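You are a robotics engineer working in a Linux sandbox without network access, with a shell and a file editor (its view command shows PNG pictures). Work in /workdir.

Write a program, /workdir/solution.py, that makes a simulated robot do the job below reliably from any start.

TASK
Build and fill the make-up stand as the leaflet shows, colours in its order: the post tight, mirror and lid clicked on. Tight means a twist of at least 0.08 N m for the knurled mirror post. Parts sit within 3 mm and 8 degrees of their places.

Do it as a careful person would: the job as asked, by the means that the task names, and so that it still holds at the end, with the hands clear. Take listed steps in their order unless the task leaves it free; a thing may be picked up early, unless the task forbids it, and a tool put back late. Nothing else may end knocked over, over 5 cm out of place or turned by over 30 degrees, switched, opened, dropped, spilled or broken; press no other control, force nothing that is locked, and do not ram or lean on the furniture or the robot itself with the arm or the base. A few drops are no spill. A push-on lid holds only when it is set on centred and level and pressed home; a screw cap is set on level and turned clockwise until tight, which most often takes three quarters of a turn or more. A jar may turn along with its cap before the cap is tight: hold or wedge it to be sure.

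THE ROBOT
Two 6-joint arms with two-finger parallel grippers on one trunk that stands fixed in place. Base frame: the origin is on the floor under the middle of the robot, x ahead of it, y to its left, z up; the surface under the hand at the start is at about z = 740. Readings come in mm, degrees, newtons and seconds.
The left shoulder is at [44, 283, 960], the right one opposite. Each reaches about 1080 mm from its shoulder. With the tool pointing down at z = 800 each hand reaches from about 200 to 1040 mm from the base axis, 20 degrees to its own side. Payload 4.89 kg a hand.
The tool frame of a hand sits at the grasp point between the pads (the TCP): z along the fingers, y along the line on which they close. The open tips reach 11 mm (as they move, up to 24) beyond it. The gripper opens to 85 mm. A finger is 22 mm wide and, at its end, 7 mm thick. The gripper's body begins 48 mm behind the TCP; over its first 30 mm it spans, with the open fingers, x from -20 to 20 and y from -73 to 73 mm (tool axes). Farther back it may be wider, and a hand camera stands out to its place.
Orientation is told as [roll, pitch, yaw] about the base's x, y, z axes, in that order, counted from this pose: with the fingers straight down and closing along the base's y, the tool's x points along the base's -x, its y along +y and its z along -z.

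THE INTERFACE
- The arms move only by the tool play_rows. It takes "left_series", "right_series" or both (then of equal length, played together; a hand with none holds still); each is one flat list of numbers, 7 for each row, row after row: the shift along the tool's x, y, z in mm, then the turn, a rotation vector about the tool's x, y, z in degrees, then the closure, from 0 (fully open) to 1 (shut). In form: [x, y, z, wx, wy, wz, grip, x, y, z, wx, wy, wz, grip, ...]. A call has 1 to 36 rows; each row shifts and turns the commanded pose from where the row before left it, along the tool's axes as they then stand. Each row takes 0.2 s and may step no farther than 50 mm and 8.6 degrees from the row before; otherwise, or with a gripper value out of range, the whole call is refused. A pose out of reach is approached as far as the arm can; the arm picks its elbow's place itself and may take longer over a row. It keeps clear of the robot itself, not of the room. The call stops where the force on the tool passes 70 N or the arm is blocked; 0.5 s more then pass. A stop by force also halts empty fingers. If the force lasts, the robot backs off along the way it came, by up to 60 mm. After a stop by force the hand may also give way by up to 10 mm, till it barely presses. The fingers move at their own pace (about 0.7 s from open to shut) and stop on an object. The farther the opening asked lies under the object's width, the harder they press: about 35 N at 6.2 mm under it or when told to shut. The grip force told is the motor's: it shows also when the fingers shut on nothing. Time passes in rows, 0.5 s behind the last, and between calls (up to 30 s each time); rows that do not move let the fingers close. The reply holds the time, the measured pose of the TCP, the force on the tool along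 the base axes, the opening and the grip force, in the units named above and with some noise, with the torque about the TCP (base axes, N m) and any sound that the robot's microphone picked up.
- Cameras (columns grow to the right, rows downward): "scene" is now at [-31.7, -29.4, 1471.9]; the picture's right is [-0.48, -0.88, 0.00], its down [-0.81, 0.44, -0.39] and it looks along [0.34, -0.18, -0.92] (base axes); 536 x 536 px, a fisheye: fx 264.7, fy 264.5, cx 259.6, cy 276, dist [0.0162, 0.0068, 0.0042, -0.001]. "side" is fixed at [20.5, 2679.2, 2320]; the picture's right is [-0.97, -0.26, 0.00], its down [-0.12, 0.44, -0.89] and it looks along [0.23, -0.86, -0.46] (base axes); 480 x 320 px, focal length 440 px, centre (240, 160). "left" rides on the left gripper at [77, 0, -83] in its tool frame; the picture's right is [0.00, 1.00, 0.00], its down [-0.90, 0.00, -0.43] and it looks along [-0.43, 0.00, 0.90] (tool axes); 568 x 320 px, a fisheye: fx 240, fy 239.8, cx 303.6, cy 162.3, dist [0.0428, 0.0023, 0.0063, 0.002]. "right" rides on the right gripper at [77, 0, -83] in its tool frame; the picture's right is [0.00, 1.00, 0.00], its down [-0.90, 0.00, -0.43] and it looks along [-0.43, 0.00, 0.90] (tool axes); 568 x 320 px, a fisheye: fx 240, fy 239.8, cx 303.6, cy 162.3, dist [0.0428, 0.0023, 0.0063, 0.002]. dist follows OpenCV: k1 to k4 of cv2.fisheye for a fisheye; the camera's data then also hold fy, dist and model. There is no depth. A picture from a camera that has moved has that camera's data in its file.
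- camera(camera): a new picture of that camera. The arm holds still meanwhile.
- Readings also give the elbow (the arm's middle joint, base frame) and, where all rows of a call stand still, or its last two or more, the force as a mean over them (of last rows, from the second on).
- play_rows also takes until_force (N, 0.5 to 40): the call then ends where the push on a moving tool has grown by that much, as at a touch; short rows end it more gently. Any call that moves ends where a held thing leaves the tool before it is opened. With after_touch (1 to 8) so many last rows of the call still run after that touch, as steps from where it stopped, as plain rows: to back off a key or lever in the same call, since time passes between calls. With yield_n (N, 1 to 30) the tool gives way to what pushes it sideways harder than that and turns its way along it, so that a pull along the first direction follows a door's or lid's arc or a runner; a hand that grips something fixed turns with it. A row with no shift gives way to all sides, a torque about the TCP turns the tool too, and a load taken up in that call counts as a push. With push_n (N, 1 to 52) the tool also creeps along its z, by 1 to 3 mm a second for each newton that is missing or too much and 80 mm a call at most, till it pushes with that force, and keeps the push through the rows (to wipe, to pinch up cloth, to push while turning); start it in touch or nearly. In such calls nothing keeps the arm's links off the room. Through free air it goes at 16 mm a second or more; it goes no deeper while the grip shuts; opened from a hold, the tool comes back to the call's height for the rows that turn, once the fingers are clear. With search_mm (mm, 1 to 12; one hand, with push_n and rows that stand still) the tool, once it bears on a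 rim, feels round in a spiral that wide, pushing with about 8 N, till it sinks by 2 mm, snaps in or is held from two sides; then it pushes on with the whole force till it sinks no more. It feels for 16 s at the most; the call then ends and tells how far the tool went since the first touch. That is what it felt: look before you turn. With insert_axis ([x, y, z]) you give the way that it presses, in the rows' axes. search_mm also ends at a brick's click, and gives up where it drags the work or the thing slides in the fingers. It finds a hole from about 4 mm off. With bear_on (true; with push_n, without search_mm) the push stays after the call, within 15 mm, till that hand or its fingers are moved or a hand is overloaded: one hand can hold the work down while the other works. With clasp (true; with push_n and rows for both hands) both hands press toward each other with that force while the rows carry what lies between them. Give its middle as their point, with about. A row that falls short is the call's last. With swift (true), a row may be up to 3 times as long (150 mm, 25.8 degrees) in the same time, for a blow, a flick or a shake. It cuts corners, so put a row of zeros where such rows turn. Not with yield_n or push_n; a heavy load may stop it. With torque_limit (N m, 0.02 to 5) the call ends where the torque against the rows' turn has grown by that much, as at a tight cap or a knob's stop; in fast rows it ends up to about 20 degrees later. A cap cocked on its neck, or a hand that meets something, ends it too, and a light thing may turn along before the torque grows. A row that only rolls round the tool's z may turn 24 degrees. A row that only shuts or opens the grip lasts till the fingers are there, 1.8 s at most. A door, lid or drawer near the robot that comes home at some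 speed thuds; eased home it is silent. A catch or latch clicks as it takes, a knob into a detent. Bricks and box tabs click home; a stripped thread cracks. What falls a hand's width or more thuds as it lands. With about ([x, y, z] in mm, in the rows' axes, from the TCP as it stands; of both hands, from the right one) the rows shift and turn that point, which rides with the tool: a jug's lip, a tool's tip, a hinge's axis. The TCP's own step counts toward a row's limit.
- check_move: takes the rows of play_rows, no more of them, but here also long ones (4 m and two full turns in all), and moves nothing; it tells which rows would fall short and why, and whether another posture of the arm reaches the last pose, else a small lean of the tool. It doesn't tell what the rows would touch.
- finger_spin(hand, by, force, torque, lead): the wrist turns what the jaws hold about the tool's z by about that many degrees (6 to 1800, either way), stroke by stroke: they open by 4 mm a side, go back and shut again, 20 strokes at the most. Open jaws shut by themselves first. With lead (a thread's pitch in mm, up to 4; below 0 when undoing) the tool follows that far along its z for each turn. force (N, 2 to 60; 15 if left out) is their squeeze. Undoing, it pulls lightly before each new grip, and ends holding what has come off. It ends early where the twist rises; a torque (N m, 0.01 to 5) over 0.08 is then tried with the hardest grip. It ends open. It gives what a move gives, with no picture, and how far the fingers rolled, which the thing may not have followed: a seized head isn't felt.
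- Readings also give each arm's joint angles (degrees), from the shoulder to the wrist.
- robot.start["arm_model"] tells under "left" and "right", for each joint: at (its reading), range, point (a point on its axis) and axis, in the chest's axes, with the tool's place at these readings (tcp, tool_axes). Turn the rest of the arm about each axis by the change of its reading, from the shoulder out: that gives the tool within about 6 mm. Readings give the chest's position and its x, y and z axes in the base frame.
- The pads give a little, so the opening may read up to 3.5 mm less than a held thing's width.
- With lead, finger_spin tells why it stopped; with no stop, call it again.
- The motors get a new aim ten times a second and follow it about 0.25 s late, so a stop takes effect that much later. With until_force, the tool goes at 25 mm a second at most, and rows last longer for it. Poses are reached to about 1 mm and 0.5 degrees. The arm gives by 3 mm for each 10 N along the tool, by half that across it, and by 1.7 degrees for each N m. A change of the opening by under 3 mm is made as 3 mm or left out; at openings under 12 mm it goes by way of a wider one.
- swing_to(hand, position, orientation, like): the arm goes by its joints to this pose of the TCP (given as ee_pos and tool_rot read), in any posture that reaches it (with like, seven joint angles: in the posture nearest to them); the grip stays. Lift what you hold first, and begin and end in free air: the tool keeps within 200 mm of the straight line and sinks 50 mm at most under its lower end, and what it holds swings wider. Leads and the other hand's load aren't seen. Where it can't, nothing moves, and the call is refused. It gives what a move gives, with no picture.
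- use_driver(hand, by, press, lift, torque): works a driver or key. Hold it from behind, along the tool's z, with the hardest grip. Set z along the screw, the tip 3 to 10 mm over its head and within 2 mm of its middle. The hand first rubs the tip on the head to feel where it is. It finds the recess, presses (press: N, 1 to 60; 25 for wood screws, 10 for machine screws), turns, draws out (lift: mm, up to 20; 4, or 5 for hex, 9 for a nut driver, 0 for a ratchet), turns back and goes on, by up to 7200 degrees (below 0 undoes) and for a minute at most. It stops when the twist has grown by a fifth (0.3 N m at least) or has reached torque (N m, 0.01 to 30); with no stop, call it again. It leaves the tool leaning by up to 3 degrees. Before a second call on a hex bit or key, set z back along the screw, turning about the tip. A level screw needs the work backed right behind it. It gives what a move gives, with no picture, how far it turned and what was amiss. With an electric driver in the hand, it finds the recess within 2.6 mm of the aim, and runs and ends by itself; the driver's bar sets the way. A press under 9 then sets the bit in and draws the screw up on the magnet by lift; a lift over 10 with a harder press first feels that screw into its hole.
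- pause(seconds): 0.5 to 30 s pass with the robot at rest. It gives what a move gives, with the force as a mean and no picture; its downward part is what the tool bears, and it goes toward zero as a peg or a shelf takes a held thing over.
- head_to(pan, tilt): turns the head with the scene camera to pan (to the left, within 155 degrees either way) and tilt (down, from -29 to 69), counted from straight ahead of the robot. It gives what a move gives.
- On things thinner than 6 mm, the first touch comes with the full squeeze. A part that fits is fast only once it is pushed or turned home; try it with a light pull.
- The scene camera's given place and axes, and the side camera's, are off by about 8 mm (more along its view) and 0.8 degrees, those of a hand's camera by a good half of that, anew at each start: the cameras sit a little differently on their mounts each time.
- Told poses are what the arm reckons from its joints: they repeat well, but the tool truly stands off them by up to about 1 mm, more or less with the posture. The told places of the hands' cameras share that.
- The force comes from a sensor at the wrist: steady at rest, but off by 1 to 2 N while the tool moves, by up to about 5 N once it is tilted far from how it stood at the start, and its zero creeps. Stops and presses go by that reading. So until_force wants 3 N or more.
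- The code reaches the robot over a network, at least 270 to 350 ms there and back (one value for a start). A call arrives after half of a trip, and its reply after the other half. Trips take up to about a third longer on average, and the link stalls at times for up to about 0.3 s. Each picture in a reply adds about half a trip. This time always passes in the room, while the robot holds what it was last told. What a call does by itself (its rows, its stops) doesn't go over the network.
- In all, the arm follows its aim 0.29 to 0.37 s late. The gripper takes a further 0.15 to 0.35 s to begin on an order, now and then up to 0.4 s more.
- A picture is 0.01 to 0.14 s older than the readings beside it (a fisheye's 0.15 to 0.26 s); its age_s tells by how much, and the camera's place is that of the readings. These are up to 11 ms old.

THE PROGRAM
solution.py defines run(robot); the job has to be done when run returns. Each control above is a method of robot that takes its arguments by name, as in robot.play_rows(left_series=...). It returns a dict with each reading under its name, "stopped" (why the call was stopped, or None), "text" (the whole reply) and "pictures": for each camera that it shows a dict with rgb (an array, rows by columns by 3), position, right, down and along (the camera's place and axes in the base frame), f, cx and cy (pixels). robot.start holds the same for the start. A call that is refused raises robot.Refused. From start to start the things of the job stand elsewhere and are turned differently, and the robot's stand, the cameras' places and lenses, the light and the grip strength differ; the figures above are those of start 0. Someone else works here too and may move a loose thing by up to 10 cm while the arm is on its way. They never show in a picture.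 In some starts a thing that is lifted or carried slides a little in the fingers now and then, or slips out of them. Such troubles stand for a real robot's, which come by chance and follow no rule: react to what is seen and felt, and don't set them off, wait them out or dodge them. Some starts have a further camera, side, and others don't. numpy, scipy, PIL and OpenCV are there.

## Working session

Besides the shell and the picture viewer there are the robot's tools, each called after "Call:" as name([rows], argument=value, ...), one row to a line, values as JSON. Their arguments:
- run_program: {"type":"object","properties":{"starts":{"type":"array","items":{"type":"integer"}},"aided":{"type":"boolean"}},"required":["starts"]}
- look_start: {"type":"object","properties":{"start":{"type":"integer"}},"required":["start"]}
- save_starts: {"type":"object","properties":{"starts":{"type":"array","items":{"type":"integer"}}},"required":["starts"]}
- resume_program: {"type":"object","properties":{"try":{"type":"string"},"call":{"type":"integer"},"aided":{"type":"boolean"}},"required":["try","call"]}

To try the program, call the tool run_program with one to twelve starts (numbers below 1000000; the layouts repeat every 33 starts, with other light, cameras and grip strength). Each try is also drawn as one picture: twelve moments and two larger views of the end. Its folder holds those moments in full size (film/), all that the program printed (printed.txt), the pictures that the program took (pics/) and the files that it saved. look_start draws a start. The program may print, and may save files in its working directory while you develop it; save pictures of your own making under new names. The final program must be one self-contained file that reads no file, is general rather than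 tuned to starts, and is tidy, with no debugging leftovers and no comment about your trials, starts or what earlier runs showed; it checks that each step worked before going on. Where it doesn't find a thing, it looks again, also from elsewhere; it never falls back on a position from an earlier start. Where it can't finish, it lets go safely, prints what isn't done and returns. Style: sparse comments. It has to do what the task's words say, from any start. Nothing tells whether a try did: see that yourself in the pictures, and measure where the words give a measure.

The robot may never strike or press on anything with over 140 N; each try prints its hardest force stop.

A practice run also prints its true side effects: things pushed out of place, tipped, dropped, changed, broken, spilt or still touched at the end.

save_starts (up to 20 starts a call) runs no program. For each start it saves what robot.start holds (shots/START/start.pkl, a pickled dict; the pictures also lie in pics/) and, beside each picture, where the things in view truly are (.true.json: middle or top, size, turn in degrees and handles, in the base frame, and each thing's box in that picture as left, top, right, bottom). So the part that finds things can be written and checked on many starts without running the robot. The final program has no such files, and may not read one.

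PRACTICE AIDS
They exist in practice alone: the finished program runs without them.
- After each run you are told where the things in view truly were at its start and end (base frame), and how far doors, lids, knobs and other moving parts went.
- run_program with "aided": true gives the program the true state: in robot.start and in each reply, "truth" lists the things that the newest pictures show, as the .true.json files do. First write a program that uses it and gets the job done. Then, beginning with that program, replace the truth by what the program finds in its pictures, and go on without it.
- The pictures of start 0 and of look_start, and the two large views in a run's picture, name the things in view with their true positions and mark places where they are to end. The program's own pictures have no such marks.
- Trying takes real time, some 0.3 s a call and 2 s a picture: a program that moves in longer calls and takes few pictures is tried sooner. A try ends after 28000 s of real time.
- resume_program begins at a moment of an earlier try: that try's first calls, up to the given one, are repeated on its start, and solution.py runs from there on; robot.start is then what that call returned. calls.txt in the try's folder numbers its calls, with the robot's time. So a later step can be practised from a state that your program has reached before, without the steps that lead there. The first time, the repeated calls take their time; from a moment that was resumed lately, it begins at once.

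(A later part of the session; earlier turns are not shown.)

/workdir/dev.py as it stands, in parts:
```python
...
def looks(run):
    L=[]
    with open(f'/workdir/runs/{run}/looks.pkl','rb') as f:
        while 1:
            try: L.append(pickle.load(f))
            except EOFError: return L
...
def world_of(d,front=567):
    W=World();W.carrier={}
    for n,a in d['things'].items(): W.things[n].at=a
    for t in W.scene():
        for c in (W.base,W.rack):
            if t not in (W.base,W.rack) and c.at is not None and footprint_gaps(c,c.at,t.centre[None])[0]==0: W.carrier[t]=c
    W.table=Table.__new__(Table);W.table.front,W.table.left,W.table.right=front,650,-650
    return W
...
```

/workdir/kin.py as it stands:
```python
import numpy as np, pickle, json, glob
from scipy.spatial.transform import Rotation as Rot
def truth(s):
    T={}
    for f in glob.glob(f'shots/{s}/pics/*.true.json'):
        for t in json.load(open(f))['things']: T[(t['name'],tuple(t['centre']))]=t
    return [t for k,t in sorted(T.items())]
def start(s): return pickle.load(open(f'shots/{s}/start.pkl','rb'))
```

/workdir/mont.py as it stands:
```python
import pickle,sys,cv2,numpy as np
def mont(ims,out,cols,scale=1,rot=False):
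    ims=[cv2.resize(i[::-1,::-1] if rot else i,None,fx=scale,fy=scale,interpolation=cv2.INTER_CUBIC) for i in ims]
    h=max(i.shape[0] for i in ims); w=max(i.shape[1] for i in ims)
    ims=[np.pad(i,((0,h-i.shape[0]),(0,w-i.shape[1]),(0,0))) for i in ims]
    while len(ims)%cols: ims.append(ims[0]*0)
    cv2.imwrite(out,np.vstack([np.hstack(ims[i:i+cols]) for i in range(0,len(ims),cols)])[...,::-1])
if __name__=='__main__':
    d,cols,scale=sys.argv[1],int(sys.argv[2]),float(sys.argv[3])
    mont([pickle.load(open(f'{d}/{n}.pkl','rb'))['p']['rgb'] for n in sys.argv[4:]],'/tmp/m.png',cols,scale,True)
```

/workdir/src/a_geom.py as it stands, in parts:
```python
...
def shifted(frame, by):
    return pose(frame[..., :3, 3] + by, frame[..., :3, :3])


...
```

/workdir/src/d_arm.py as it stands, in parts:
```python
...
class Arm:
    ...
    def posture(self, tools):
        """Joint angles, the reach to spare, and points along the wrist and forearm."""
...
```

```bash
cd /workdir; cat src/f_job.py | head -c 29800
```

```text
# ---------------------------------------------------------------- the robot's skills

SURVEY = ((600, 330, 1020, 0, 85), (620, 60, 1020, 0, 55), (790, 150, 980, 90, 85), (830, 400, 980, -90, 30))
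FOUND, SURE = 0.3, 0.45
MOVED = 7
TWIST, PITCH = 0.14, 1.25


class Worker:
    def __init__(self, robot):
        self.world, self.surveys = World(), 0
        self.arms = [Arm(robot, side, self.world) for side in SIDES]
        self.arms[0].other, self.arms[1].other = self.arms[::-1]

    def holder(self):
        return next((arm for arm in self.arms if arm.held), None)

    def survey(self):
        """Pictures of the whole table, from other places each time."""
        views, stray = [], np.array([-15, 40, 10]) * (self.surveys % 3) * (-1) ** self.surveys
        self.surveys += 1
        for arm, (x, y, z, yaw, opening) in itertools.product(self.arms, SURVEY):
            arm.opening = opening
            arm.move(arm.within_reach(tool_pose((x, y * SIDES[arm.side], z) + stray, yaw * SIDES[arm.side])))
            views.append(arm.look())
        return views

    def look_round(self, spot, height, arm=None):
        """Pictures of a spot from three sides."""
        arm = arm or self.holder() or self.arms[int(spot[1] < 0)]
        arm.opening, views = arm.opening if arm.held else 85, []
        for yaw in (80, 0, -80):
            tool = tool_pose((*spot[:2], height), yaw + yaw_of(np.c_[spot - arm.shoulder]))
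            for rise in (0, 25, 50, 80, 120):
                with contextlib.suppress(NoWay):
                    arm.move(arm.within_reach(shifted(tool, 15 * tool[:3, 0] + rise * Z)))
                    views.append(arm.look())
                    break
        return views

    def calibrate(self, arm):
        """Measures how the arm's camera sits on its mount, from close views of the base."""
        base = self.world.base
        for _ in range(3):
            views = self.look_round(base.centre, 865, arm)
            if views and max(self.track(view, base) for view in views[::-1][:1] + views[:1]) < MOVED:
                self.world.calibrate(views, (4, 3, 2, 2))
                log("mount", arm.side, arm.mount[:3, 3], turn_of(arm.mount[:3, :3]), base.at[:3, 3])  #D
                return

    def overviews(self, thing):
        """Pictures in which to search for a thing: round where it was last seen, of the whole table, round the base."""
        world = self.world
        if thing.last_seen is not None:
            yield self.look_round(thing.last_seen, 930), (thing.last_seen, 300)
        if not self.holder():
            yield self.survey(), None
        for x, y in itertools.product((-130, 130), (-90, 90)) if world.base.at is not None else ():
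            spot = apply(world.base.at, (x, y, 0))
            yield self.look_round(spot, 930), (spot, 300)

    def find(self, thing, guesses=()):
        """Searches for a thing, and checks each likely place from close by."""
        world, ruled_out, best = self.world, [], (FOUND, None)
        loose = thing not in (world.base, world.rack)
        if loose and thing.at is not None:
            world.lose(thing)
        elif thing.at is not None:
            thing.last_seen = thing.centre
        for views, near in self.overviews(thing):
            if loose and near:
                self.review_carriers(views, near[0])
            for _ in range(3):
                if not views or world.locate(thing, views, near, loose, guesses, ruled_out) < FOUND / 2:
                    break
                ruled_out.append(thing.centre)
                close = self.look_round(thing.centre, thing.centre[2] + thing.shape.size + 35) or views
                rating = world.locate(thing, close, (thing.centre, 90), loose, guesses)
                if rating > SURE:
                    world.attach(thing)
                    return self.review_parts(views if near else close, thing.centre, thing)
                best = max(best, (rating, thing.at), key=lambda pair: pair[0])
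            if loose:
                thing.at = None
        if best[1] is None:
            raise Missing(f"the {thing.name} can't be found")
        world.put(thing, best[1])

    def review_carriers(self, views, spot):
        for carrier in self.world.base, self.world.rack:
            if norm((carrier.centre - spot)[:2]) < 130 + carrier.shape.size and self.world.refine(carrier, views) < FOUND:
                self.find(carrier)

    def review_parts(self, views, spot, *known):
        """Notes what has been knocked out of place round a spot."""
        world = self.world
        for thing in filter(is_round, world.scene(*known, *(arm.held for arm in self.arms))):
            if norm(thing.centre - spot) < 250 and world.colour_score(thing, views) < -0.2:
                log("knocked", thing.name, world.colour_score(thing, views))  #D
                before = thing.at
                if world.locate(thing, views, (thing.centre, 250), True, [before]) < SURE:
                    thing.at = before
                    if thing not in world.carrier:
                        world.lose(thing)
                elif mismatch(thing, thing.at, before)[0] > 4:
                    world.carrier.pop(thing, None)

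    def reassess(self, arm):
        """Looks over the place where a hand has met something."""
        spot, arm.upset = arm.upset, None
        with contextlib.suppress(NoWay):
            arm.back_off(80)
        views = self.look_round(spot, 950, arm)
        if views:
            self.review_carriers(views, spot)
            self.review_parts(views, spot)

    def track(self, view, thing):
        """Brings a thing's pose up to date from a close view, and gives how far that moved it."""
        world, before = self.world, thing.at
        world.put(thing, best_nudge(view, world.scene(), world.group(thing)) @ before)
        rating = world.refine(thing, [view], reaches=(4, 2, 2))
        log("  track", thing.name, round(rating, 2), (thing.at - before)[:3, 3])  #D
        if rating < SURE:
            seen = thing.at
            if world.locate(thing, [view], (thing.centre, 130)) < max(rating + 0.2, SURE):
                world.put(thing, seen)
                if rating < FOUND:
                    self.find(thing, [before])
        world.check_ends(thing, [view])
        return norm((thing.at - before)[:3, 3])

    def watch(self, view, thing):
        if self.track(view, self.world.carrier.get(thing, thing)) > MOVED:
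            raise Moved(f"the {thing.name} is not where it was")

    def close_on(self, arm, thing, grasp):
        """Goes the last bit to a grasp and shuts the fingers."""
        tool = thing.at @ grasp.tool
        if arm.go(tool, step=3, until_force=6):
            if norm((arm.at - tool)[:3, 3]) > 4:
                raise Trouble(f"the fingers met something on their way to the {thing.name}")
            arm.go(shifted(arm.aim, 0.8 * Z))
        elif kind(thing) == "divider" and grasp.width > 4 and arm.go(shifted(tool, -4 * Z), step=1.2, until_force=4):
            arm.go(shifted(arm.aim, 1.5 * Z))
        arm.grip(grasp.width - 7)
        slip = (inv(tool) @ arm.at)[:3, 3]
        log("  gripped", arm.width, slip, arm.force)  #D
        if not max(grasp.width - 4, 2) < arm.width < grasp.width + 2.5:
            arm.grip(grasp.opening)
            raise Trouble(f"the fingers missed the {thing.name}")
        arm.grasp = grasp.tool @ pose(slip * (1, 0, 1))

    def take_hold(self, thing, way):
        """Looks from over the carrier's load and again from over the thing, then takes hold of it."""
        world, arm, tool = self.world, way.arm, thing.at @ way.grasp.tool
        tips, back = apply(tool, (0, 0, tip_reach(way.grasp.width)))[2], backwards(tool)
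        high, low = (max(35, max(map(top_of, things)) + 15 - tips) for things in (world.group(world.carrier.get(thing, thing)), [thing]))
        arm.opening = way.grasp.opening
        log("pick", thing.name, arm.side, round(way.cost, 1), "tilt", round(angle(tool[:3, 2], -Z)), "yaw", round(yaw_of(tool[:3, :3] @ DOWN)), tool[:3, 3])  #D
        for rise in (high, low) if high > low + 30 else (low,):
            arm.move(arm.within_reach(shifted(tool, rise * back)))
            self.watch(arm.look(), thing)
        tool = thing.at @ way.grasp.tool
        try:
            arm.go(shifted(tool, 0.8 * low * back))
            self.close_on(arm, thing, way.grasp)
        except Trouble:
            arm.barred.append(tool)
            arm.upset = tool[:3, 3]
            if thing not in (world.base, world.rack):
                thing.taken_from = thing.at
                world.lose(thing)
            raise

    def pick(self, thing, way):
        self.take_hold(thing, way)
        self.world.carrier.pop(thing, None)
        way.arm.held, thing.taken_from = thing, thing.at
        way.arm.back_off(25)

    def slide(self, carrier, site):
        way = plan(self.arms, carrier, carrier.at, site)
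        if not way:
            raise Trouble(f"the {carrier.name} can't be taken hold of")
        self.take_hold(carrier, way)
        arm = way.arm
        arm.play(between(carrier.at, site, 5, 2) @ arm.grasp, until_force=20)
        self.world.put(carrier, arm.at @ inv(arm.grasp))
        self.world.put(carrier, standing(*carrier.at[:2, 3], yaw_of(carrier.at)))
        arm.grip(way.grasp.opening)
        arm.back_off(60)
        self.track(arm.look(), carrier)

    def hand_over(self, thing, give, meeting, take):
        giver, taker = give.arm, take.arm
        self.pick(thing, give)
        giver.move(meeting @ giver.grasp)
        taker.opening = take.grasp.opening
        log("handover", giver.aim[:3, 2], (meeting @ take.grasp.tool)[:3, 2])  #D
        try:
            taker.move(thing.at @ take.grasp.tool @ pose(-55 * Z))
            view, before = taker.look(), thing.at
            fit([view], [thing, giver.hand], [([thing], giver.at, (2, 2, 2, 2, 3, 2))], (7, 5, 3, 2))
            log("  held out", round(support([view], [thing, giver.hand], [thing]), 2), (thing.at - before)[:3, 3], turn_of(thing.at[:3, :3] @ before[:3, :3].T))  #D
            taker.go(thing.at @ take.grasp.tool @ pose(-40 * Z))
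            self.close_on(taker, thing, take.grasp)
        except Trouble:
            taker.go(taker.aim @ pose(-50 * Z), step=10)
            taker.park()
            raise
        giver.release(give.grasp.opening)
        taker.held, thing.taken_from = thing, thing.at
        giver.go(giver.aim @ pose(-70 * Z), step=10)
        giver.park()

    def sight(self, arm, seat):
        """Measures the seat and the thing in the hand in one picture, and gives how far the thing has slid."""
        world, thing, view = self.world, arm.held, arm.look()
        if seat.anchor:
            self.watch(view, seat.anchor)
            if seat.anchor in world.carrier:
                world.refine(seat.anchor, [view], (1, 1, 0.01, 0.01, 0.01, 0.01), (4, 2, 2))
        before, points = thing.at, thing.shape.skin(12)[0]
        world.locate_in_hand(thing, view)
        arm.grasp = inv(thing.at) @ arm.at
        return norm(apply(thing.at, points) - apply(before, points)).max()

    def hover(self, arm, seat, steepest):
        """Brings the held thing over its seat, and gives the turn in which it is to go in."""
        thing = arm.held
        for _ in range(3):
            costs = hold_costs(arm, thing, seat.at, Grasp(arm.grasp, arm.width, 0, None), steepest)
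            if costs.min() == np.inf:
                raise NoWay(f"the {thing.name} can't be put there as it is held")
            costs += angle((seat.at @ turns_of(thing) @ arm.grasp)[:, :3, 0], arm.aim[:3, 0]) / 200
            turn = turns_of(thing)[costs.argmin()]
            log("place", thing.name, arm.side, round(costs.min(), 1), "yaw", round(yaw_of((seat.at @ turn @ arm.grasp)[:3, :3] @ DOWN)), seat.at[:3, 3])  #D
            arm.move(shifted(seat.at @ turn @ arm.grasp, (seat.entry + SAG + 8) * Z))
            if self.sight(arm, seat) < 5:
                arm.go(shifted(seat.at @ turn @ arm.grasp, (seat.entry + 7) * Z), step=3, until_force=6)
                if self.sight(arm, seat) < 3:
                    return turn
        raise Trouble(f"the {thing.name} keeps sliding in the fingers")

    def place(self, arm, seat, steepest=STEEPEST):
        thing, width = arm.held, arm.width
        turn = self.hover(arm, seat, steepest)
        if seat.anchor and kind(thing) == "divider":
            self.slot_in(arm, seat.at @ turn, seat.entry > FRAME_DEPTH)
        else:
            home = seat.at @ turn @ arm.grasp
            arm.settle(shifted(home, (seat.entry + 4) * Z))
            self.sink(arm, home, min((seat.entry + seat.catch) / 2, seat.catch + 6) if seat.anchor else 12)
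        threaded = seat.anchor and kind(thing) == "post"
        if threaded:
            self.screw(arm)
        fast = threaded or not seat.catch or self.click(arm, 7)
        arm.release(width + LEAVE_GAP)
        thing.at = seat.at @ turn
        arm.back_off(45)
        if not fast:
            self.push_home(arm, thing)

    def touch_down(self, arm, home, force=4):
        """Lowers the hand till it bears, and gives how far above home that is."""
        if not arm.go(shifted(arm.aim, -((arm.aim - home)[2, 3] + 30) * Z), step=1.2, until_force=force):
            raise Trouble("the hand finds no support")
        log("  lowered", (inv(home) @ arm.at)[:3, 3])  #D
        return (arm.at - home)[2, 3]

    def sink(self, arm, home, limit):
        """Lowers the held thing till it bears, and feels for the way in if that is too high up."""
        if self.touch_down(arm, home) > limit:
            arm.play(np.array([arm.aim] * 2), push_n=9, search_mm=4, insert_axis=(-Z @ arm.aim[:3, :3]).tolist())
            if (arm.at - home)[2, 3] > limit:
                raise Trouble(f"the {arm.held.name} does not go in")

    def wipe(self, arm, goal, stations):
        """Leads the held divider through stations, each reached in so many rows.

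        A station gives the heights of the near and the far end over the frame, the shifts along and across,
        and how wide the divider wipes along, across, and with its far end."""
        half, end = arm.held.shape.high[0], np.sign(arm.grasp[0, 0])
        counts, *columns = np.array(stations, float).T
        rows = np.arange(1, counts.sum() + 1)
        near, far, along, across, *widths = (np.interp(rows, np.cumsum(counts), column) for column in columns)
        stir, sway, swing = (width * np.sin(2 * np.pi * rows / period) for width, period in zip(widths, (12, 14, 17)))
        shifts = np.c_[end * (along + stir), across + sway + swing / 2, FRAME_DEPTH + (near + far) / 2]
        turns = np.degrees(end * np.c_[0 * rows, far - near, -swing] / (2 * half))
        if arm.play(goal @ pose(shifts, rot(turns)) @ arm.grasp, until_force=18):
            raise Trouble(f"the {arm.held.name} does not go in")
        log("  wiped", stations[-1][1:3], (inv(arm.aim) @ arm.at)[:3, 3] * (-end, 1, -1), arm.force @ arm.at[:3, :3] * (-end, 1, -1), end * (np.array(arm.reading[arm.side + "_ft_torque"]) @ arm.at[:3, :3]))  #D

    def slot_in(self, arm, goal, crossing):
        """Levels a divider on the frame beside its grooves, then eases it in: near end, far end, middle."""
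        if crossing:
            self.wipe(arm, goal, [(0, 21, 21, 0, 0, 0, 0, 0), (6, 18, 18, 0, 8, 2.6, 0, 0), (42, 10, 10, 0, 8, 2.6, 0, 0),
                                  (24, 7, 7, 0, 8, 0.3, 0, 0)])
        else:
            self.wipe(arm, goal, [(0, 7, 7, 0, 0, 0, 0, 0), (6, 7, 7, 0, 8, 0, 0, 0)])
        level = goal @ pose(FRAME_DEPTH * Z) @ arm.grasp
        self.touch_down(arm, level)
        arm.go(shifted(arm.aim, -8.5 * Z), step=1)
        slid = (arm.at - level)[2, 3]
        log("  lowered", np.array([0, 0, -slid]), arm.force)  #D
        arm.go(shifted(level, (slid + 2) * Z), step=3)
        if not -3.5 < slid < 9:
            raise Trouble(f"the {arm.held.name} does not bear on the frame")
        arm.grasp, play = pose(slid * Z) @ arm.grasp, 2.5 if crossing else 3.4
        self.wipe(arm, goal, [(0, 2, 2, 0, 8, 0, 0, 0), (10, 1.5, 5, 0, 0, 0, 0, 0), (3, 1.5, 5, 0, 0, 0, 2, 0),
                              (18, 0.5, 5, -2.4, 0, 0, 2, 0), (32, -2.5, 3, -play, 0, 0, 2, 0),
                              (21, -2.5, 2.5, play, 0, 0, 1.8, 0), (14, -1.8, 1.5, play, 0, 0, 0.4, 0),
                              (8, -1.8, 0, play + 0.2, 0, 0, 0, 2.5), (43, -1.8, -2.2, play + 0.5, 0, 0, 0, 2.5),
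                              (4, -2, -2.4, play, 0, 1.2, 1.2, 1.5), (58, -4.5, -4.5, play - 0.5, 0, 1.8, 1.6, 2),
                              (5, -5, -5, play - 0.5, 0, 0, 0, 0)])
        if self.touch_down(arm, goal @ arm.grasp) > 2.5:
            raise Trouble(f"the {arm.held.name} does not go in")

    def click(self, arm, steps):
        """Presses down, a little harder with each step, and tells whether a snap was heard."""
        arm.heard = ""
        for _ in range(steps):
            arm.go(shifted(arm.aim, -2 * Z), step=1)
            log("  press", arm.at[:3, 3], arm.force)  #D
            if "snap" in arm.heard or arm.force[2] > 42:
                break
        arm.go(shifted(arm.aim, (arm.at - arm.aim)[2, 3] * Z), step=2)
        return "snap" in arm.heard

    def push_home(self, arm, thing):
        """Presses on a part's top with the shut fingers, which can push harder than they can hold."""
        top = pose(apply(thing.at, thing.shape.high * Z), arm.aim[:3, :3]) @ pose(-tip_reach(0) * Z)
        arm.go(shifted(top, 22 * Z), step=8)
        arm.grip(0)
        self.touch_down(arm, top)
        fast = self.click(arm, 14)
        arm.back_off(30)
        if not fast:
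            raise Trouble(f"the {thing.name} does not click on")

    def screw(self, arm):
        arm.held = None
        for _ in range(3):
            arm.call("finger_spin", hand=arm.side, by=1300, force=20, torque=TWIST, lead=PITCH)
            if "torque asked for" in arm.reading["text"]:
                return
        raise Trouble("the post does not get tight")
```

```bash
cd /workdir; cp -r src /tmp/src_ctx4; ls runs/021_start124; for s in 110 113 114 116 117 118 119 120 121 122 123 124; do echo "== $s: looks $(grep -c '^  look' runs/021_start$s/log.txt) snap $(grep -c 'snap' runs/021_start$s/log.txt) torque $(grep -c 'torque asked' runs/021_start$s/log.txt) short $(grep -c '^short' runs/021_start$s/log.txt) resync $(grep -c 'resync' runs/021_start$s/log.txt)"; grep -E 'TROUBLE|^short|knocked' runs/021_start$s/log.txt | cut -c1-150; done
```

```text
calls.txt
film
film.png
log.txt
looks.pkl
pics
printed.txt
solution.py
== 110: looks 104 snap 2 torque 1 short 0 resync 13
== 113: looks 112 snap 2 torque 1 short 0 resync 11
TROUBLE the red lipstick slipped out of the fingers
== 114: looks 105 snap 2 torque 1 short 0 resync 10
TROUBLE the pot is not where it was
== 116: looks 107 snap 2 torque 1 short 0 resync 11
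== 117: looks 113 snap 2 torque 1 short 0 resync 8
== 118: looks 113 snap 2 torque 1 short 0 resync 8
TROUBLE the pot slipped out of the fingers
== 119: looks 104 snap 2 torque 1 short 0 resync 9
== 120: looks 106 snap 2 torque 1 short 0 resync 7
== 121: looks 104 snap 2 torque 1 short 0 resync 13
== 122: looks 141 snap 2 torque 1 short 0 resync 12
TROUBLE the first short divider does not go in
TROUBLE the second short divider does not bear on the frame
TROUBLE the red lipstick is not where it was
== 123: looks 150 snap 2 torque 1 short 1 resync 5
TROUBLE the first short divider does not go in
short left [837.11  64.72 811.93] [930.8  -2.5 798.5] None  0.0
TROUBLE the left arm fell short
TROUBLE the pot slipped out of the fingers
TROUBLE the pink lipstick slipped out of the fingers
== 124: looks 109 snap 2 torque 1 short 0 resync 12
```

```bash
cd /workdir; cat dev.py tv.py fin.py dr.py | cut -c1-220; cat /tmp/f.sh; cat build.sh; cat x_drop.py
```

```text
import pickle,glob,json,sys,time
exec(''.join(open(f).read() for f in sorted(glob.glob('/workdir/src/[a-x]_*.py'))))
from mont import mont
from kin import truth
np.set_printoptions(precision=2,suppress=True,linewidth=170)
TEX=pickle.load(open('/workdir/texcal.pkl','rb'))
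def mount_of(x): return pose(x[:3],rot(x[3:6]))
def loadview(f,hand,mount):
    d=pickle.load(open(f,'rb'));r=d['r']
    return View(d['p'],mount,pose(r[hand+'_ee_pos'],Rotation.from_euler('xyz',r[hand+'_tool_rot'],degrees=True).as_matrix()@DOWN),r[hand+'_width'])
def survey(s,cal=True,names='s0 s1 s2 s3'):
    V=[]
    for h in SIDES:
        m=mount_of(TEX[s,h]) if cal else np.eye(4)
        V+=[loadview(f'runs/006_start{s}/{h}_{n}.pkl',h,m) for n in names.split()]
    return V
def true_things(s):
    out=[]
    for t in truth(s):
        n=t['name'];k={'bamboo stand base':'base','black brush cup':'cup','teal cotton pot':'pot'}.get(n,n.replace(' nail',''))
        if k in SHAPES: out.append(Thing(k,SHAPES[k],standing(*t['centre'][:2],t['yaw'],748 if 'divider' in k else 740)))
        if k=='long divider':
            r=out[-1].at@pose((0,-65,-8));out+=[Thing('rack',SHAPES['rack'],r),Thing('mirror',SHAPES['mirror'],r@standing(55,-30,90,8))]
    return out
def overlay(v,things,k=2,hand=True):
    im=cv2.resize(np.clip(v.image*175,0,255).astype(np.uint8),None,fx=k,fy=k,interpolation=cv2.INTER_CUBIC)
    things=[t for t in things if t.at is not None]+[v.hand]
    for t in things[:None if hand else -1]:
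        P=apply(t.at,t.shape.outline(apply(inv(t.at),v.eye))[0])[::2]
        d=cast(things,v.eye,unit(P-v.eye))[0];uv=v.project(P[d>norm(P-v.eye)-2]);uv=uv[v.inside(uv)]
        uv=np.round((uv+.5)*k-.5).astype(int);im[uv[:,1],uv[:,0]]=(0,255,0) if t is not v.hand else (0,200,255)
    return im
def crop(im,v,p,r,k=2):
    c=((v.project(np.asarray(p,float))+.5)*k).astype(int);r=int(r*k);im=np.pad(im,((r,r),(r,r),(0,0)));c=np.clip(c,0,np.array(im.shape[1::-1])-2*r);return im[c[1]:c[1]+2*r,c[0]:c[0]+2*r]
def log(*w): print(*w)
def first_look(V):
    W=World();R={};W.table=Table(V)
    for t in (W.base,W.rack):
        R[t.name]=W.locate(t,V);W.calibrate(V,(8,5,3,2))
    for t in W.things.values():
        if t.at is None: R[t.name]=W.locate(t,V)
    W.calibrate(V,(4,3,2))
    return W,R
def looks(run):
    L=[]
    with open(f'/workdir/runs/{run}/looks.pkl','rb') as f:
        while 1:
            try: L.append(pickle.load(f))
            except EOFError: return L
def view_of(d,mount=None):
    v=View.__new__(View);v.told=d['told'];v.mount=d['mount'].copy() if mount is None else mount;v.focal,v.middle,v.dist=d['lens'];v.hand=Thing('hand',hand_shape(round(d['width'])),d['tool']);v.raw=cv2.imdecode(d['jpg'],1
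def world_of(d,front=567):
    W=World();W.carrier={}
    for n,a in d['things'].items(): W.things[n].at=a
    for t in W.scene():
        for c in (W.base,W.rack):
            if t not in (W.base,W.rack) and c.at is not None and footprint_gaps(c,c.at,t.centre[None])[0]==0: W.carrier[t]=c
    W.table=Table.__new__(Table);W.table.front,W.table.left,W.table.right=front,650,-650
    return W
def flip(im): return im[::-1,::-1]
"""tv.py run i j : truth against belief (before the look) for held thing and base"""
from dev import *
NAMES={'bamboo stand base':'base','black brush cup':'cup','teal cotton pot':'pot','knurled mirror post':'post','round stand mirror':'mirror','bamboo pot lid':'lid'}
def true_of(d,name,W):
    c=[t for t in d['truth'] or [] if name.endswith(NAMES.get(t['name'],t['name'].replace(' nail','')))]
    return min(c,key=lambda t:norm(np.array(t['centre'])-W.things[name].centre)) if c and W.things[name].at is not None else None
if __name__=='__main__':
  L=looks(sys.argv[1])
  for i in range(int(sys.argv[2]),int(sys.argv[3])+1):
    d=L[i];W=world_of(d);out=[i,d['side'][0]]
    for n in ['base']+([d['held'][0]] if d['held'] else [])+sys.argv[4:]:
        t=true_of(d,n,W)
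        if t: T=W.things[n];out+=[n[:9],((np.array(t['centre'])-T.centre)@d['tool'][:3,:3]).round(1),round((t['yaw']-yaw_of(T.at)+90)%180-90,1),'tilt',t['tilt'],round(angle(T.at[:3,2],Z)),'|']
    print(*out)
"""fin.py runs : final true offsets (aided runs) and those seen"""
from tv import *
import re
for run in sys.argv[1:]:
  for dn in sorted(glob.glob(f'runs/{run}*')):
    lines=[l for l in open(dn+'/log.txt') if l.startswith('  seated')][-17:]
    seen={re.match(r'  seated ([a-z ]+) ',l)[1]:np.array(re.search(r'\[(.*)\]',l)[1].split(),float) for l in lines}
    print(dn[5:],' '.join(f"{n.split()[0][:3]}{v[:2].round(1)}" for n,v in seen.items() if 'lips' in n),'worst other',max((round(norm(v[:2]),1),n) for n,v in seen.items() if 'lips' not in n))
"""dr.py run : one line per drop"""
import sys,glob,re
for d in sorted(glob.glob(f'runs/{sys.argv[1]}_*')):
    L=open(d+'/log.txt').read().split('\n');look=0;out=[];cur=None
    for n,l in enumerate(L):
        if l.startswith('  look'): look=int(l.split()[1]);t=float(l.split()[3])
        if l.startswith('DROP') or 'slipped out' in l and 'TROUBLE' in l:
            cur=[('D ' if l[0]=='D' else 'S ')+re.sub(r'^(DROP|TROUBLE the) ','',l).replace(' divider','').replace(' slipped out of the fingers','').split('[')[0].rsplit(' ',2 if l[0]=='D' else 0)[0],f'L{n+1} k{look+1}']
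        elif cur is not None and l.startswith('locate') and len(cur)==2: cur.append(re.sub(r'[^\d. -]','',l).replace('. ',' ').strip().replace('  ',' '))
        elif cur is not None and l.startswith('pick'): cur.append('p')
        elif cur is not None and l.startswith('handover'): cur.append('h')
        elif l.startswith(('TROUBLE','FAIL')) and 'dropped' not in l:
            if cur is None: cur=['-',f'L{n+1} k{look}'];out.append(cur)
            cur.append('FAIL' if l[0]=='F' else '!'+'_'.join(l.split()[-2:]))
            if l[0]=='F': cur=None
        elif l.startswith('  seated') and cur is not None and not any(x.startswith(('pick','place')) and cur[0][2:7] in x for x in L[n:n+25]): cur=None
    print(d[5:])
    for o in out:
        if len(sys.argv)>2 or any(x[0] in '!FS' for x in o):
            import itertools
            print('  ',' '.join(k+(f'*{c}' if c>1 else '') for k,c in ((k,len(list(g))) for k,g in itertools.groupby(o)))[:230])
f () 
{ 
    awk -v a=$2 -v n=$3 'NR>=a && !/^   rate|mouth|notch|settle/ {print; if(++c>=n) exit}' runs/019_start$1/log.txt | sed "s/; the commanded pose.*//; s/\['stopped in row//; s/(.* hand): //; s/  */ /g" | cut -c1-135;
    echo
}
#!/bin/bash
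# build.sh [final] [extra files]: concatenates src into solution.py
cd /workdir
if [ "$1" = final ]; then cat src/[a-x]_*.py | grep -v '#D$' > solution.py
else cat src/[a-x]_*.py "$@" > solution.py; fi
python -m py_compile solution.py && wc -l solution.py


class Dropper(Job):
    P = 0.7
    def hover(self, arm, seat, steepest):
        thing, rng = arm.held, self.rng
        first = seat.anchor and thing.name not in self.tried
        if seat.anchor: self.tried.add(thing.name)
        if rng.random() < (self.P if first else 0.04):
            costs = hold_costs(arm, thing, seat.at, Grasp(arm.grasp, arm.width, 0, None), steepest)
            if costs.min() < np.inf:
                costs += angle((seat.at @ turns_of(thing) @ arm.grasp)[:, :3, 0], arm.aim[:3, 0]) / 200
                arm.other.park()
                tools = arm.route(shifted(seat.at @ turns_of(thing)[costs.argmin()] @ arm.grasp, (seat.entry + SAG + 8) * Z))
                k = int(np.clip(rng.uniform(-0.1, 1.1), 0, 1) * (len(tools) - 1))
                if k: arm.play(tools[:k])
                arm.held = None; arm.opening = min(85, arm.width + 9)
                arm.play(np.concatenate([tools[k:k + 3], tools[min(k + 2, len(tools) - 1)][None]]))
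                thing.at = arm.at @ inv(arm.grasp); self.world.lose(thing)
                log("DROP", thing.name, k, len(tools), arm.reading["time_s"], thing.last_seen.round()); self.drops += 1
                raise Trouble(f"the {thing.name} was dropped")
        return super().hover(arm, seat, steepest)

    def advance(self, thing):
        if max(a.reading["time_s"] for a in self.arms) > self.until: raise TimeoutError
        return super().advance(thing)


def run(robot):
    job = Dropper(robot); world = job.world; out = []
    job.rng, job.tried, job.drops = np.random.default_rng(int(1000 * sum(robot.start["left_ee_pos"]))), set(), 0
    job.take_stock(); job.persist(job.arrange, lambda: job.arranged)
    for part in list(job.seats):
        now = max(a.reading["time_s"] for a in job.arms); job.until = now + 700
        if now > 3600: out.append("time"); break
        if part not in job.seats: continue
        try:
            job.persist(lambda: job.advance(job.undone()[0]), lambda: part not in job.undone())
        except (Trouble, TimeoutError) as t:
            bad = job.undone()[0]
            log("FAIL", bad.name, repr(t)); out.append(bad.name); job.leave()
            for other in list(job.seats):
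                if other is bad or (bad.name, other.name) in (("post", "mirror"), ("pot", "lid")) or bad.name == "long divider" and "short" in other.name:
                    del job.seats[other]
    else:
        if not out: job.inspect(); out += ["undone " + t.name for t in job.undone()]
    print(job.drops, "drops;", out); job.leave()
```

```bash
cd /workdir; python fin.py 021 2>&1 | cut -c1-200; for s in 122 123; do grep -n -B14 -A6 -E 'TROUBLE the (first|second)|^short' runs/021_start$s/log.txt | grep -v -E '   rate|mouth|notch|settle' | sed "s/; the commanded pose.*//; s/\['stopped in row//; s/(.* hand): //; s/  */ /g" | cut -c1-150; echo =====; done
```

```text
021_start110 red[-0.2 -0.1] ora[0.1 1.2] pin[-0.8  1.2] pur[-0.8  0.7] worst other (1.1, 'purple polish')
021_start113 red[ 0.3 -0. ] ora[-0.3  0. ] pin[0.3 1. ] pur[0.6 0.9] worst other (1.3, 'orange polish')
021_start114 red[ 0.6 -0.6] ora[-1.3 -0.3] pin[ 0.4 -0.4] pur[-0.1  0.2] worst other (1.3, 'pot')
021_start116 red[0.8 0.8] ora[-0.5  0.3] pin[ 0.1 -0.2] pur[ 0.2 -0.3] worst other (2.0, 'orange polish')
021_start117 red[ 0.9 -0.1] ora[-0.5 -0.5] pin[-0.1  0.1] pur[-1.6 -0.2] worst other (2.2, 'purple polish')
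021_start118 red[0.7 0.8] ora[0.5 0.1] pin[0.  1.4] pur[0.6 0.7] worst other (1.3, 'red polish')
021_start119 red[0.1 0.6] ora[-0.7 -0.2] pin[ 0.2 -0.4] pur[-1.1  0.2] worst other (1.6, 'cup')
021_start120 red[0.1 1.2] ora[1.  0.5] pin[ 0.2 -0.3] pur[ 1.6 -0.2] worst other (1.2, 'purple polish')
021_start121 red[1.2 0.7] ora[0.2 0.6] pin[-0.4  1.1] pur[-0.4 -0.2] worst other (1.2, 'mirror')
021_start122 red[0.4 0.4] ora[-0.5  0.6] pin[-1.2  0.8] pur[-0.7 -0.4] worst other (1.2, 'pink polish')
021_start123 red[-0.   0.1] ora[ 0.8 -0.4] pin[-0.1  0.2] pur[0.8 0.1] worst other (1.6, 'purple polish')
021_start124 red[ 0.5 -0.7] ora[-0.9 -0.1] pin[ 0.2 -0.5] pur[-1. -0.] worst other (0.9, 'red polish')
95- track rack 0.59 [-0.12 0.23 0. ]
96- gripped 3.9 [0.02 0.56 0.07] [0.4 0.7 0.3]
97-place first short divider left 2.2 yaw 15 [817.07 -74.52 754. ]
98- look 26 left 386.0 [800.2 -79.2 845.7]
99- track base 0.67 [-0.92 -0.02 0. ]
100- look 27 left 390.0 [799.5 -78.8 828.9]
101- track base 0.66 [-0.03 -0.19 0. ]
102- wiped (7, 7) [-1.19 0.5 0.2 ] [ 0.03 -0.1 0. ] [0.02 0.03 0.01]
103- left 409.8 [797.2 -70.6 808.4] [0.1 0.5 0.9] 3.9 []
104- lowered [-0.83 7.73 -0.3 ]
105- lowered [ 0. 0. -0.1] [-1.9 1.7 14.5]
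106- wiped (-5, -5) [-1.69 0.34 4.74] [-1.2 -0.75 8.89] [-0.06 -0.09 0.04]
107- left 464.9 [797.7 -77.8 807.9] [-0.1 -0.1 0.5] 3.9 []
108- lowered [ 0.57 0.65 -15.7 ]
109:TROUBLE the first short divider does not go in
110-place first short divider left 0.8 yaw 0 [660. 160. 740.]
111- look 28 left 478.4 [642.3 161.2 801.9]
112- look 29 left 482.2 [642.7 161.3 784.7]
--
166- look 43 left 698.2 [806.2 217.5 894.3]
167- track rack 0.57 [-0.44 0.19 0. ]
168- look 44 left 704.1 [806.5 217.5 821.6]
169- track rack 0.57 [ 0.09 -0.29 0. ]
170- gripped 3.9 [ 0.27 0.1 -0.73] [0.5 0.5 0.2]
171-place second short divider left 2.0 yaw 15 [803.13 -35.04 754. ]
172- look 45 left 725.7 [820.8 -30.6 848.1]
173- track base 0.66 [-0.65 -0.61 0. ]
174- look 46 left 729.8 [820. -30.6 831.1]
175- track base 0.7 [ 0.25 -0.02 0. ]
176- wiped (7, 7) [-1.16 -0.56 6.6 ] [-0.62 0.42 9.1 ] [-0.09 -0.15 -0.01]
177- left 748.5 [819.4 -23. 821.9] [ 0.2 -0.1 0.6] 3.9 []
178- lowered [ -1.58 7.47 -13. ]
179- lowered [ 0. 0. -12.] [ 0.2 1.4 12.4]
180:TROUBLE the second short divider does not bear on the frame
181-place second short divider left 0.8 yaw 0 [660. 160. 740.]
182- look 47 left 766.0 [678.4 159.6 802.8]
183- look 48 left 769.8 [678.2 159.8 785.7]
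=====
98- track rack 0.52 [-0.27 0.91 -0. ]
99- gripped 4.1 [-0.19 0.48 0.07] [1. 0.6 0.1]
100-place first short divider left 1.9 yaw 4 [763.19 43.11 754. ]
101- look 24 left 325.9 [781.2 44.5 846.3]
102- track base 0.54 [ 0.34 -0.01 0. ]
103- look 25 left 330.3 [781.2 43.4 829. ]
104- track base 0.59 [0.02 0.2 0. ]
105- wiped (7, 7) [-0.19 0.29 -0.3 ] [0.72 0.25 0.4 ] [0.03 0.11 0. ]
106- left 349.7 [782.1 34.9 812.8] [ 1. -0.4 1.3] 4.1 []
107- lowered [ 0.23 -7.79 -4.7 ]
108- lowered [ 0. 0. -0.9] [1.6 0.4 8.8]
109- wiped (-5, -5) [-0.15 0.02 -0.46] [ 0.51 0.07 -0.3 ] [-0.04 0.09 0.01]
110- left 407.0 [779.7 42.6 795.7] [0.6 0.6 1.1] 4.1 []
111- lowered [ 2.12 0.05 -2.7 ]
112:TROUBLE the first short divider does not go in
113-place first short divider left 0.9 yaw 0 [920. 260. 740.]
114- look 26 left 420.4 [937.8 258.4 803. ]
115- look 27 left 424.4 [937.5 259.5 785.8]
--
297- left 1209.6 [816.2 154.2 830.9] [0.2 0.3 1.2] 46.9 []
298- lowered [0.01 0.11 0.3 ]
299- look 71 left 1214.9 [816. 154.1 875.7]
300- track base 0.53 [ 0.11 0.19 -0. ]
302- seated cup 0.57 0.29 [-0.14 0.04 -0.98] 0.1
303-pick pot left 5.3 tilt 15 yaw -53 [937.64 19.32 786.96]
304- look 72 left 1227.8 [938. 19. 830.6]
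305- track pot 0.43 [ 0.24 -0.57 -0. ]
307-locate pot 0.87 (array([940., 16., 767.]), 0)
309- gripped 46.9 [-7.88 -3.72 -4.86] [1. 1. 1.6]
310:short left [837.11 64.72 811.93] [930.8 -2.5 798.5] None 0.0
311-right_joint angles: [-33.8, -14.1, 0.0, 115.9, 101.8, 90.1, -33.6]
312-right_elbow: [-22.0, -357.0, 1372.1]
313-left joints allow a turn about the tool's z of: [110.0, -230.0]
314-chest position: [-0.1, -0.1, 960.0]
315-chest axes: [[1.0, 0.0, 0.0], [0.0, 1.0, 0.0], [0.0, 0.0, 1.0]]
316-head pan, tilt: [1.6, 54.5]
=====
```

View /workdir/runs/021_start124/film.png

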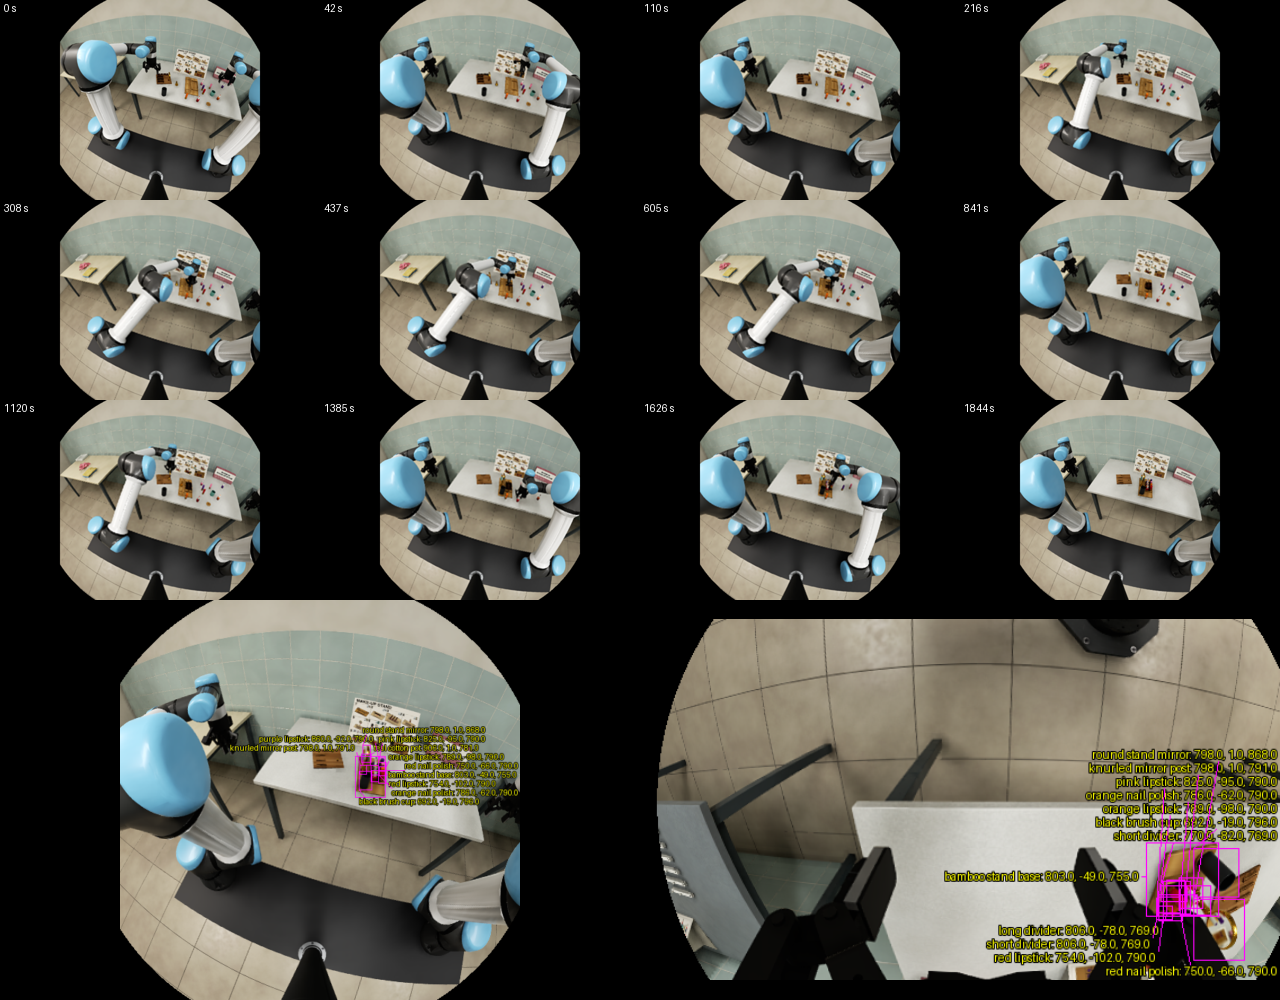

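```bash
cd /workdir; sed -n '300,345p' runs/021_start123/log.txt | grep -v -E '   rate|mouth|notch' | cut -c1-200; grep -n -E '^ *[0-9]+ .*12[23][0-9]\.' runs/021_start123/calls.txt | head -20 | cut -c1-200; head -3 runs/021_start123/calls.txt | cut -c1-200
cat > /tmp/q.py <<'E'
import sys; sys.path.insert(0,'/workdir')
from dev import *
L=looks('021_start123');d=L[72]
class R: start={'left_ee_pos':[0,0,0],'left_tool_rot':[0,0,0],'left_width':80}
a=Arm(R,'left',world_of(d))
T=d['tool'];print(T)
for dz in (0,-20,-43,-18):
  j,s,_=a.posture(shifted(T,dz*Z)[None]);print(dz,j,s)
E
python /tmp/q.py 2>&1 | tail -12
```

```text
  track base 0.53 [ 0.11  0.19 -0.  ]
  seated cup 0.57 0.29 [-0.14  0.04 -0.98] 0.1
pick pot left 5.3 tilt 15 yaw -53 [937.64  19.32 786.96]
  look 72 left 1227.8 [938.   19.  830.6]
  track pot 0.43 [ 0.24 -0.57 -0.  ]
locate pot 0.87 (array([940.,  16., 767.]), 0)
  gripped 46.9 [-7.88 -3.72 -4.86] [1.  1.  1.6]
short left [837.11  64.72 811.93] [930.8  -2.5 798.5] None  0.0
right_joint angles: [-33.8, -14.1, 0.0, 115.9, 101.8, 90.1, -33.6]
right_elbow: [-22.0, -357.0, 1372.1]
left joints allow a turn about the tool's z of: [110.0, -230.0]
chest position: [-0.1, -0.1, 960.0]
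chest axes: [[1.0, 0.0, 0.0], [0.0, 1.0, 0.0], [0.0, 0.0, 1.0]]
head pan, tilt: [1.6, 54.5]
TROUBLE the left arm fell short
place pot left 2.4 yaw 33 [827.16 -60.71 754.  ]
place pot left 1.9 yaw -60 [920. 240. 740.]
place pot left 1.9 yaw -60 [920. 300. 740.]
place pot left 1.9 yaw -30 [920. 180. 740.]
place pot left 1.9 yaw -75 [920. 240. 740.]
place pot left 1.9 yaw -75 [920. 300. 740.]
place pot left 2.0 yaw -15 [920. 180. 740.]
place pot left 1.9 yaw -45 [920. 240. 745.]
place pot left 20.8 yaw 90 [920.  212.5 769. ]
place pot left 2.0 yaw -45 [920. 300. 745.]
place pot left 21.5 yaw 90 [920.  272.5 769. ]
  look 73 left 1262.1 [921.3 326.7 789.5]
  in hand 0.57 slide 9.0 swing 0 unslid 0.07 0.28 [-9.06 -0.32  2.07] [-0.03  0.03  0.02]
place pot left 11.1 yaw 46 [920.  272.5 769. ]
  look 74 left 1266.5 [919.3 326.3 798.2]
  in hand 0.77 slide 0.0 swing 0 unslid 0.77 0.47 [-0.09 -0.62 -0.14] [ 0.02  0.11 -0.01]
  look 75 left 1271.2 [919.  326.3 781. ]
  in hand 0.72 slide 0.0 swing 0 unslid 0.72 0.46 [-0.13  0.16 -0.15] [-0.01  0.08  0.01]
  settle [-1.32 -0.8  -2.36] [ 0.17 -0.01  0.17]
  settle [-1.42  0.3   0.44] [ 0.17 -0.01  0.17]
  settle [-0.32 -1.    0.54] [ 0.17 -0.01  0.17]
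   left 1278.6 [917.1 325.5 773. ] [ 7.5 -0.1  3.8] 46.9 []
  lowered [-1.38  0.98  0.38]
  look 76 left 1288.0 [916.  286.8 930.6]
  look 77 left 1294.0 [906.1 302.7 930. ]
  look 78 left 1300.0 [920.2 316.  930.2]
376:376 1220.2 s play_rows
377:377 1226.5 s play_rows
378:378 1227.8 s play_rows
379:379 1228.1 s camera
380:380 1230.7 s play_rows
381:381 1234.2 s play_rows
382:382 1236.7 s play_rows
383:383 1238.5 s play_rows
1 2.7 s play_rows
2 4.4 s play_rows
3 5.6 s play_rows
[[ -0.59   0.8    0.16 938.  ]
 [  0.77   0.61  -0.21  19.  ]
 [ -0.26  -0.    -0.97 830.6 ]
 [  0.     0.     0.     1.  ]]
0 [[-14.19  75.4   18.03 105.29  80.59 -37.55]] [10.08]
-20 [[-14.19  76.06  19.6  107.52  80.59 -37.55]] [11.91]
-43 [[-14.19  77.12  20.8  109.78  80.59 -37.55]] [13.4]
-18 [[-14.19  75.98  19.47 107.31  80.59 -37.55]] [11.75]
```

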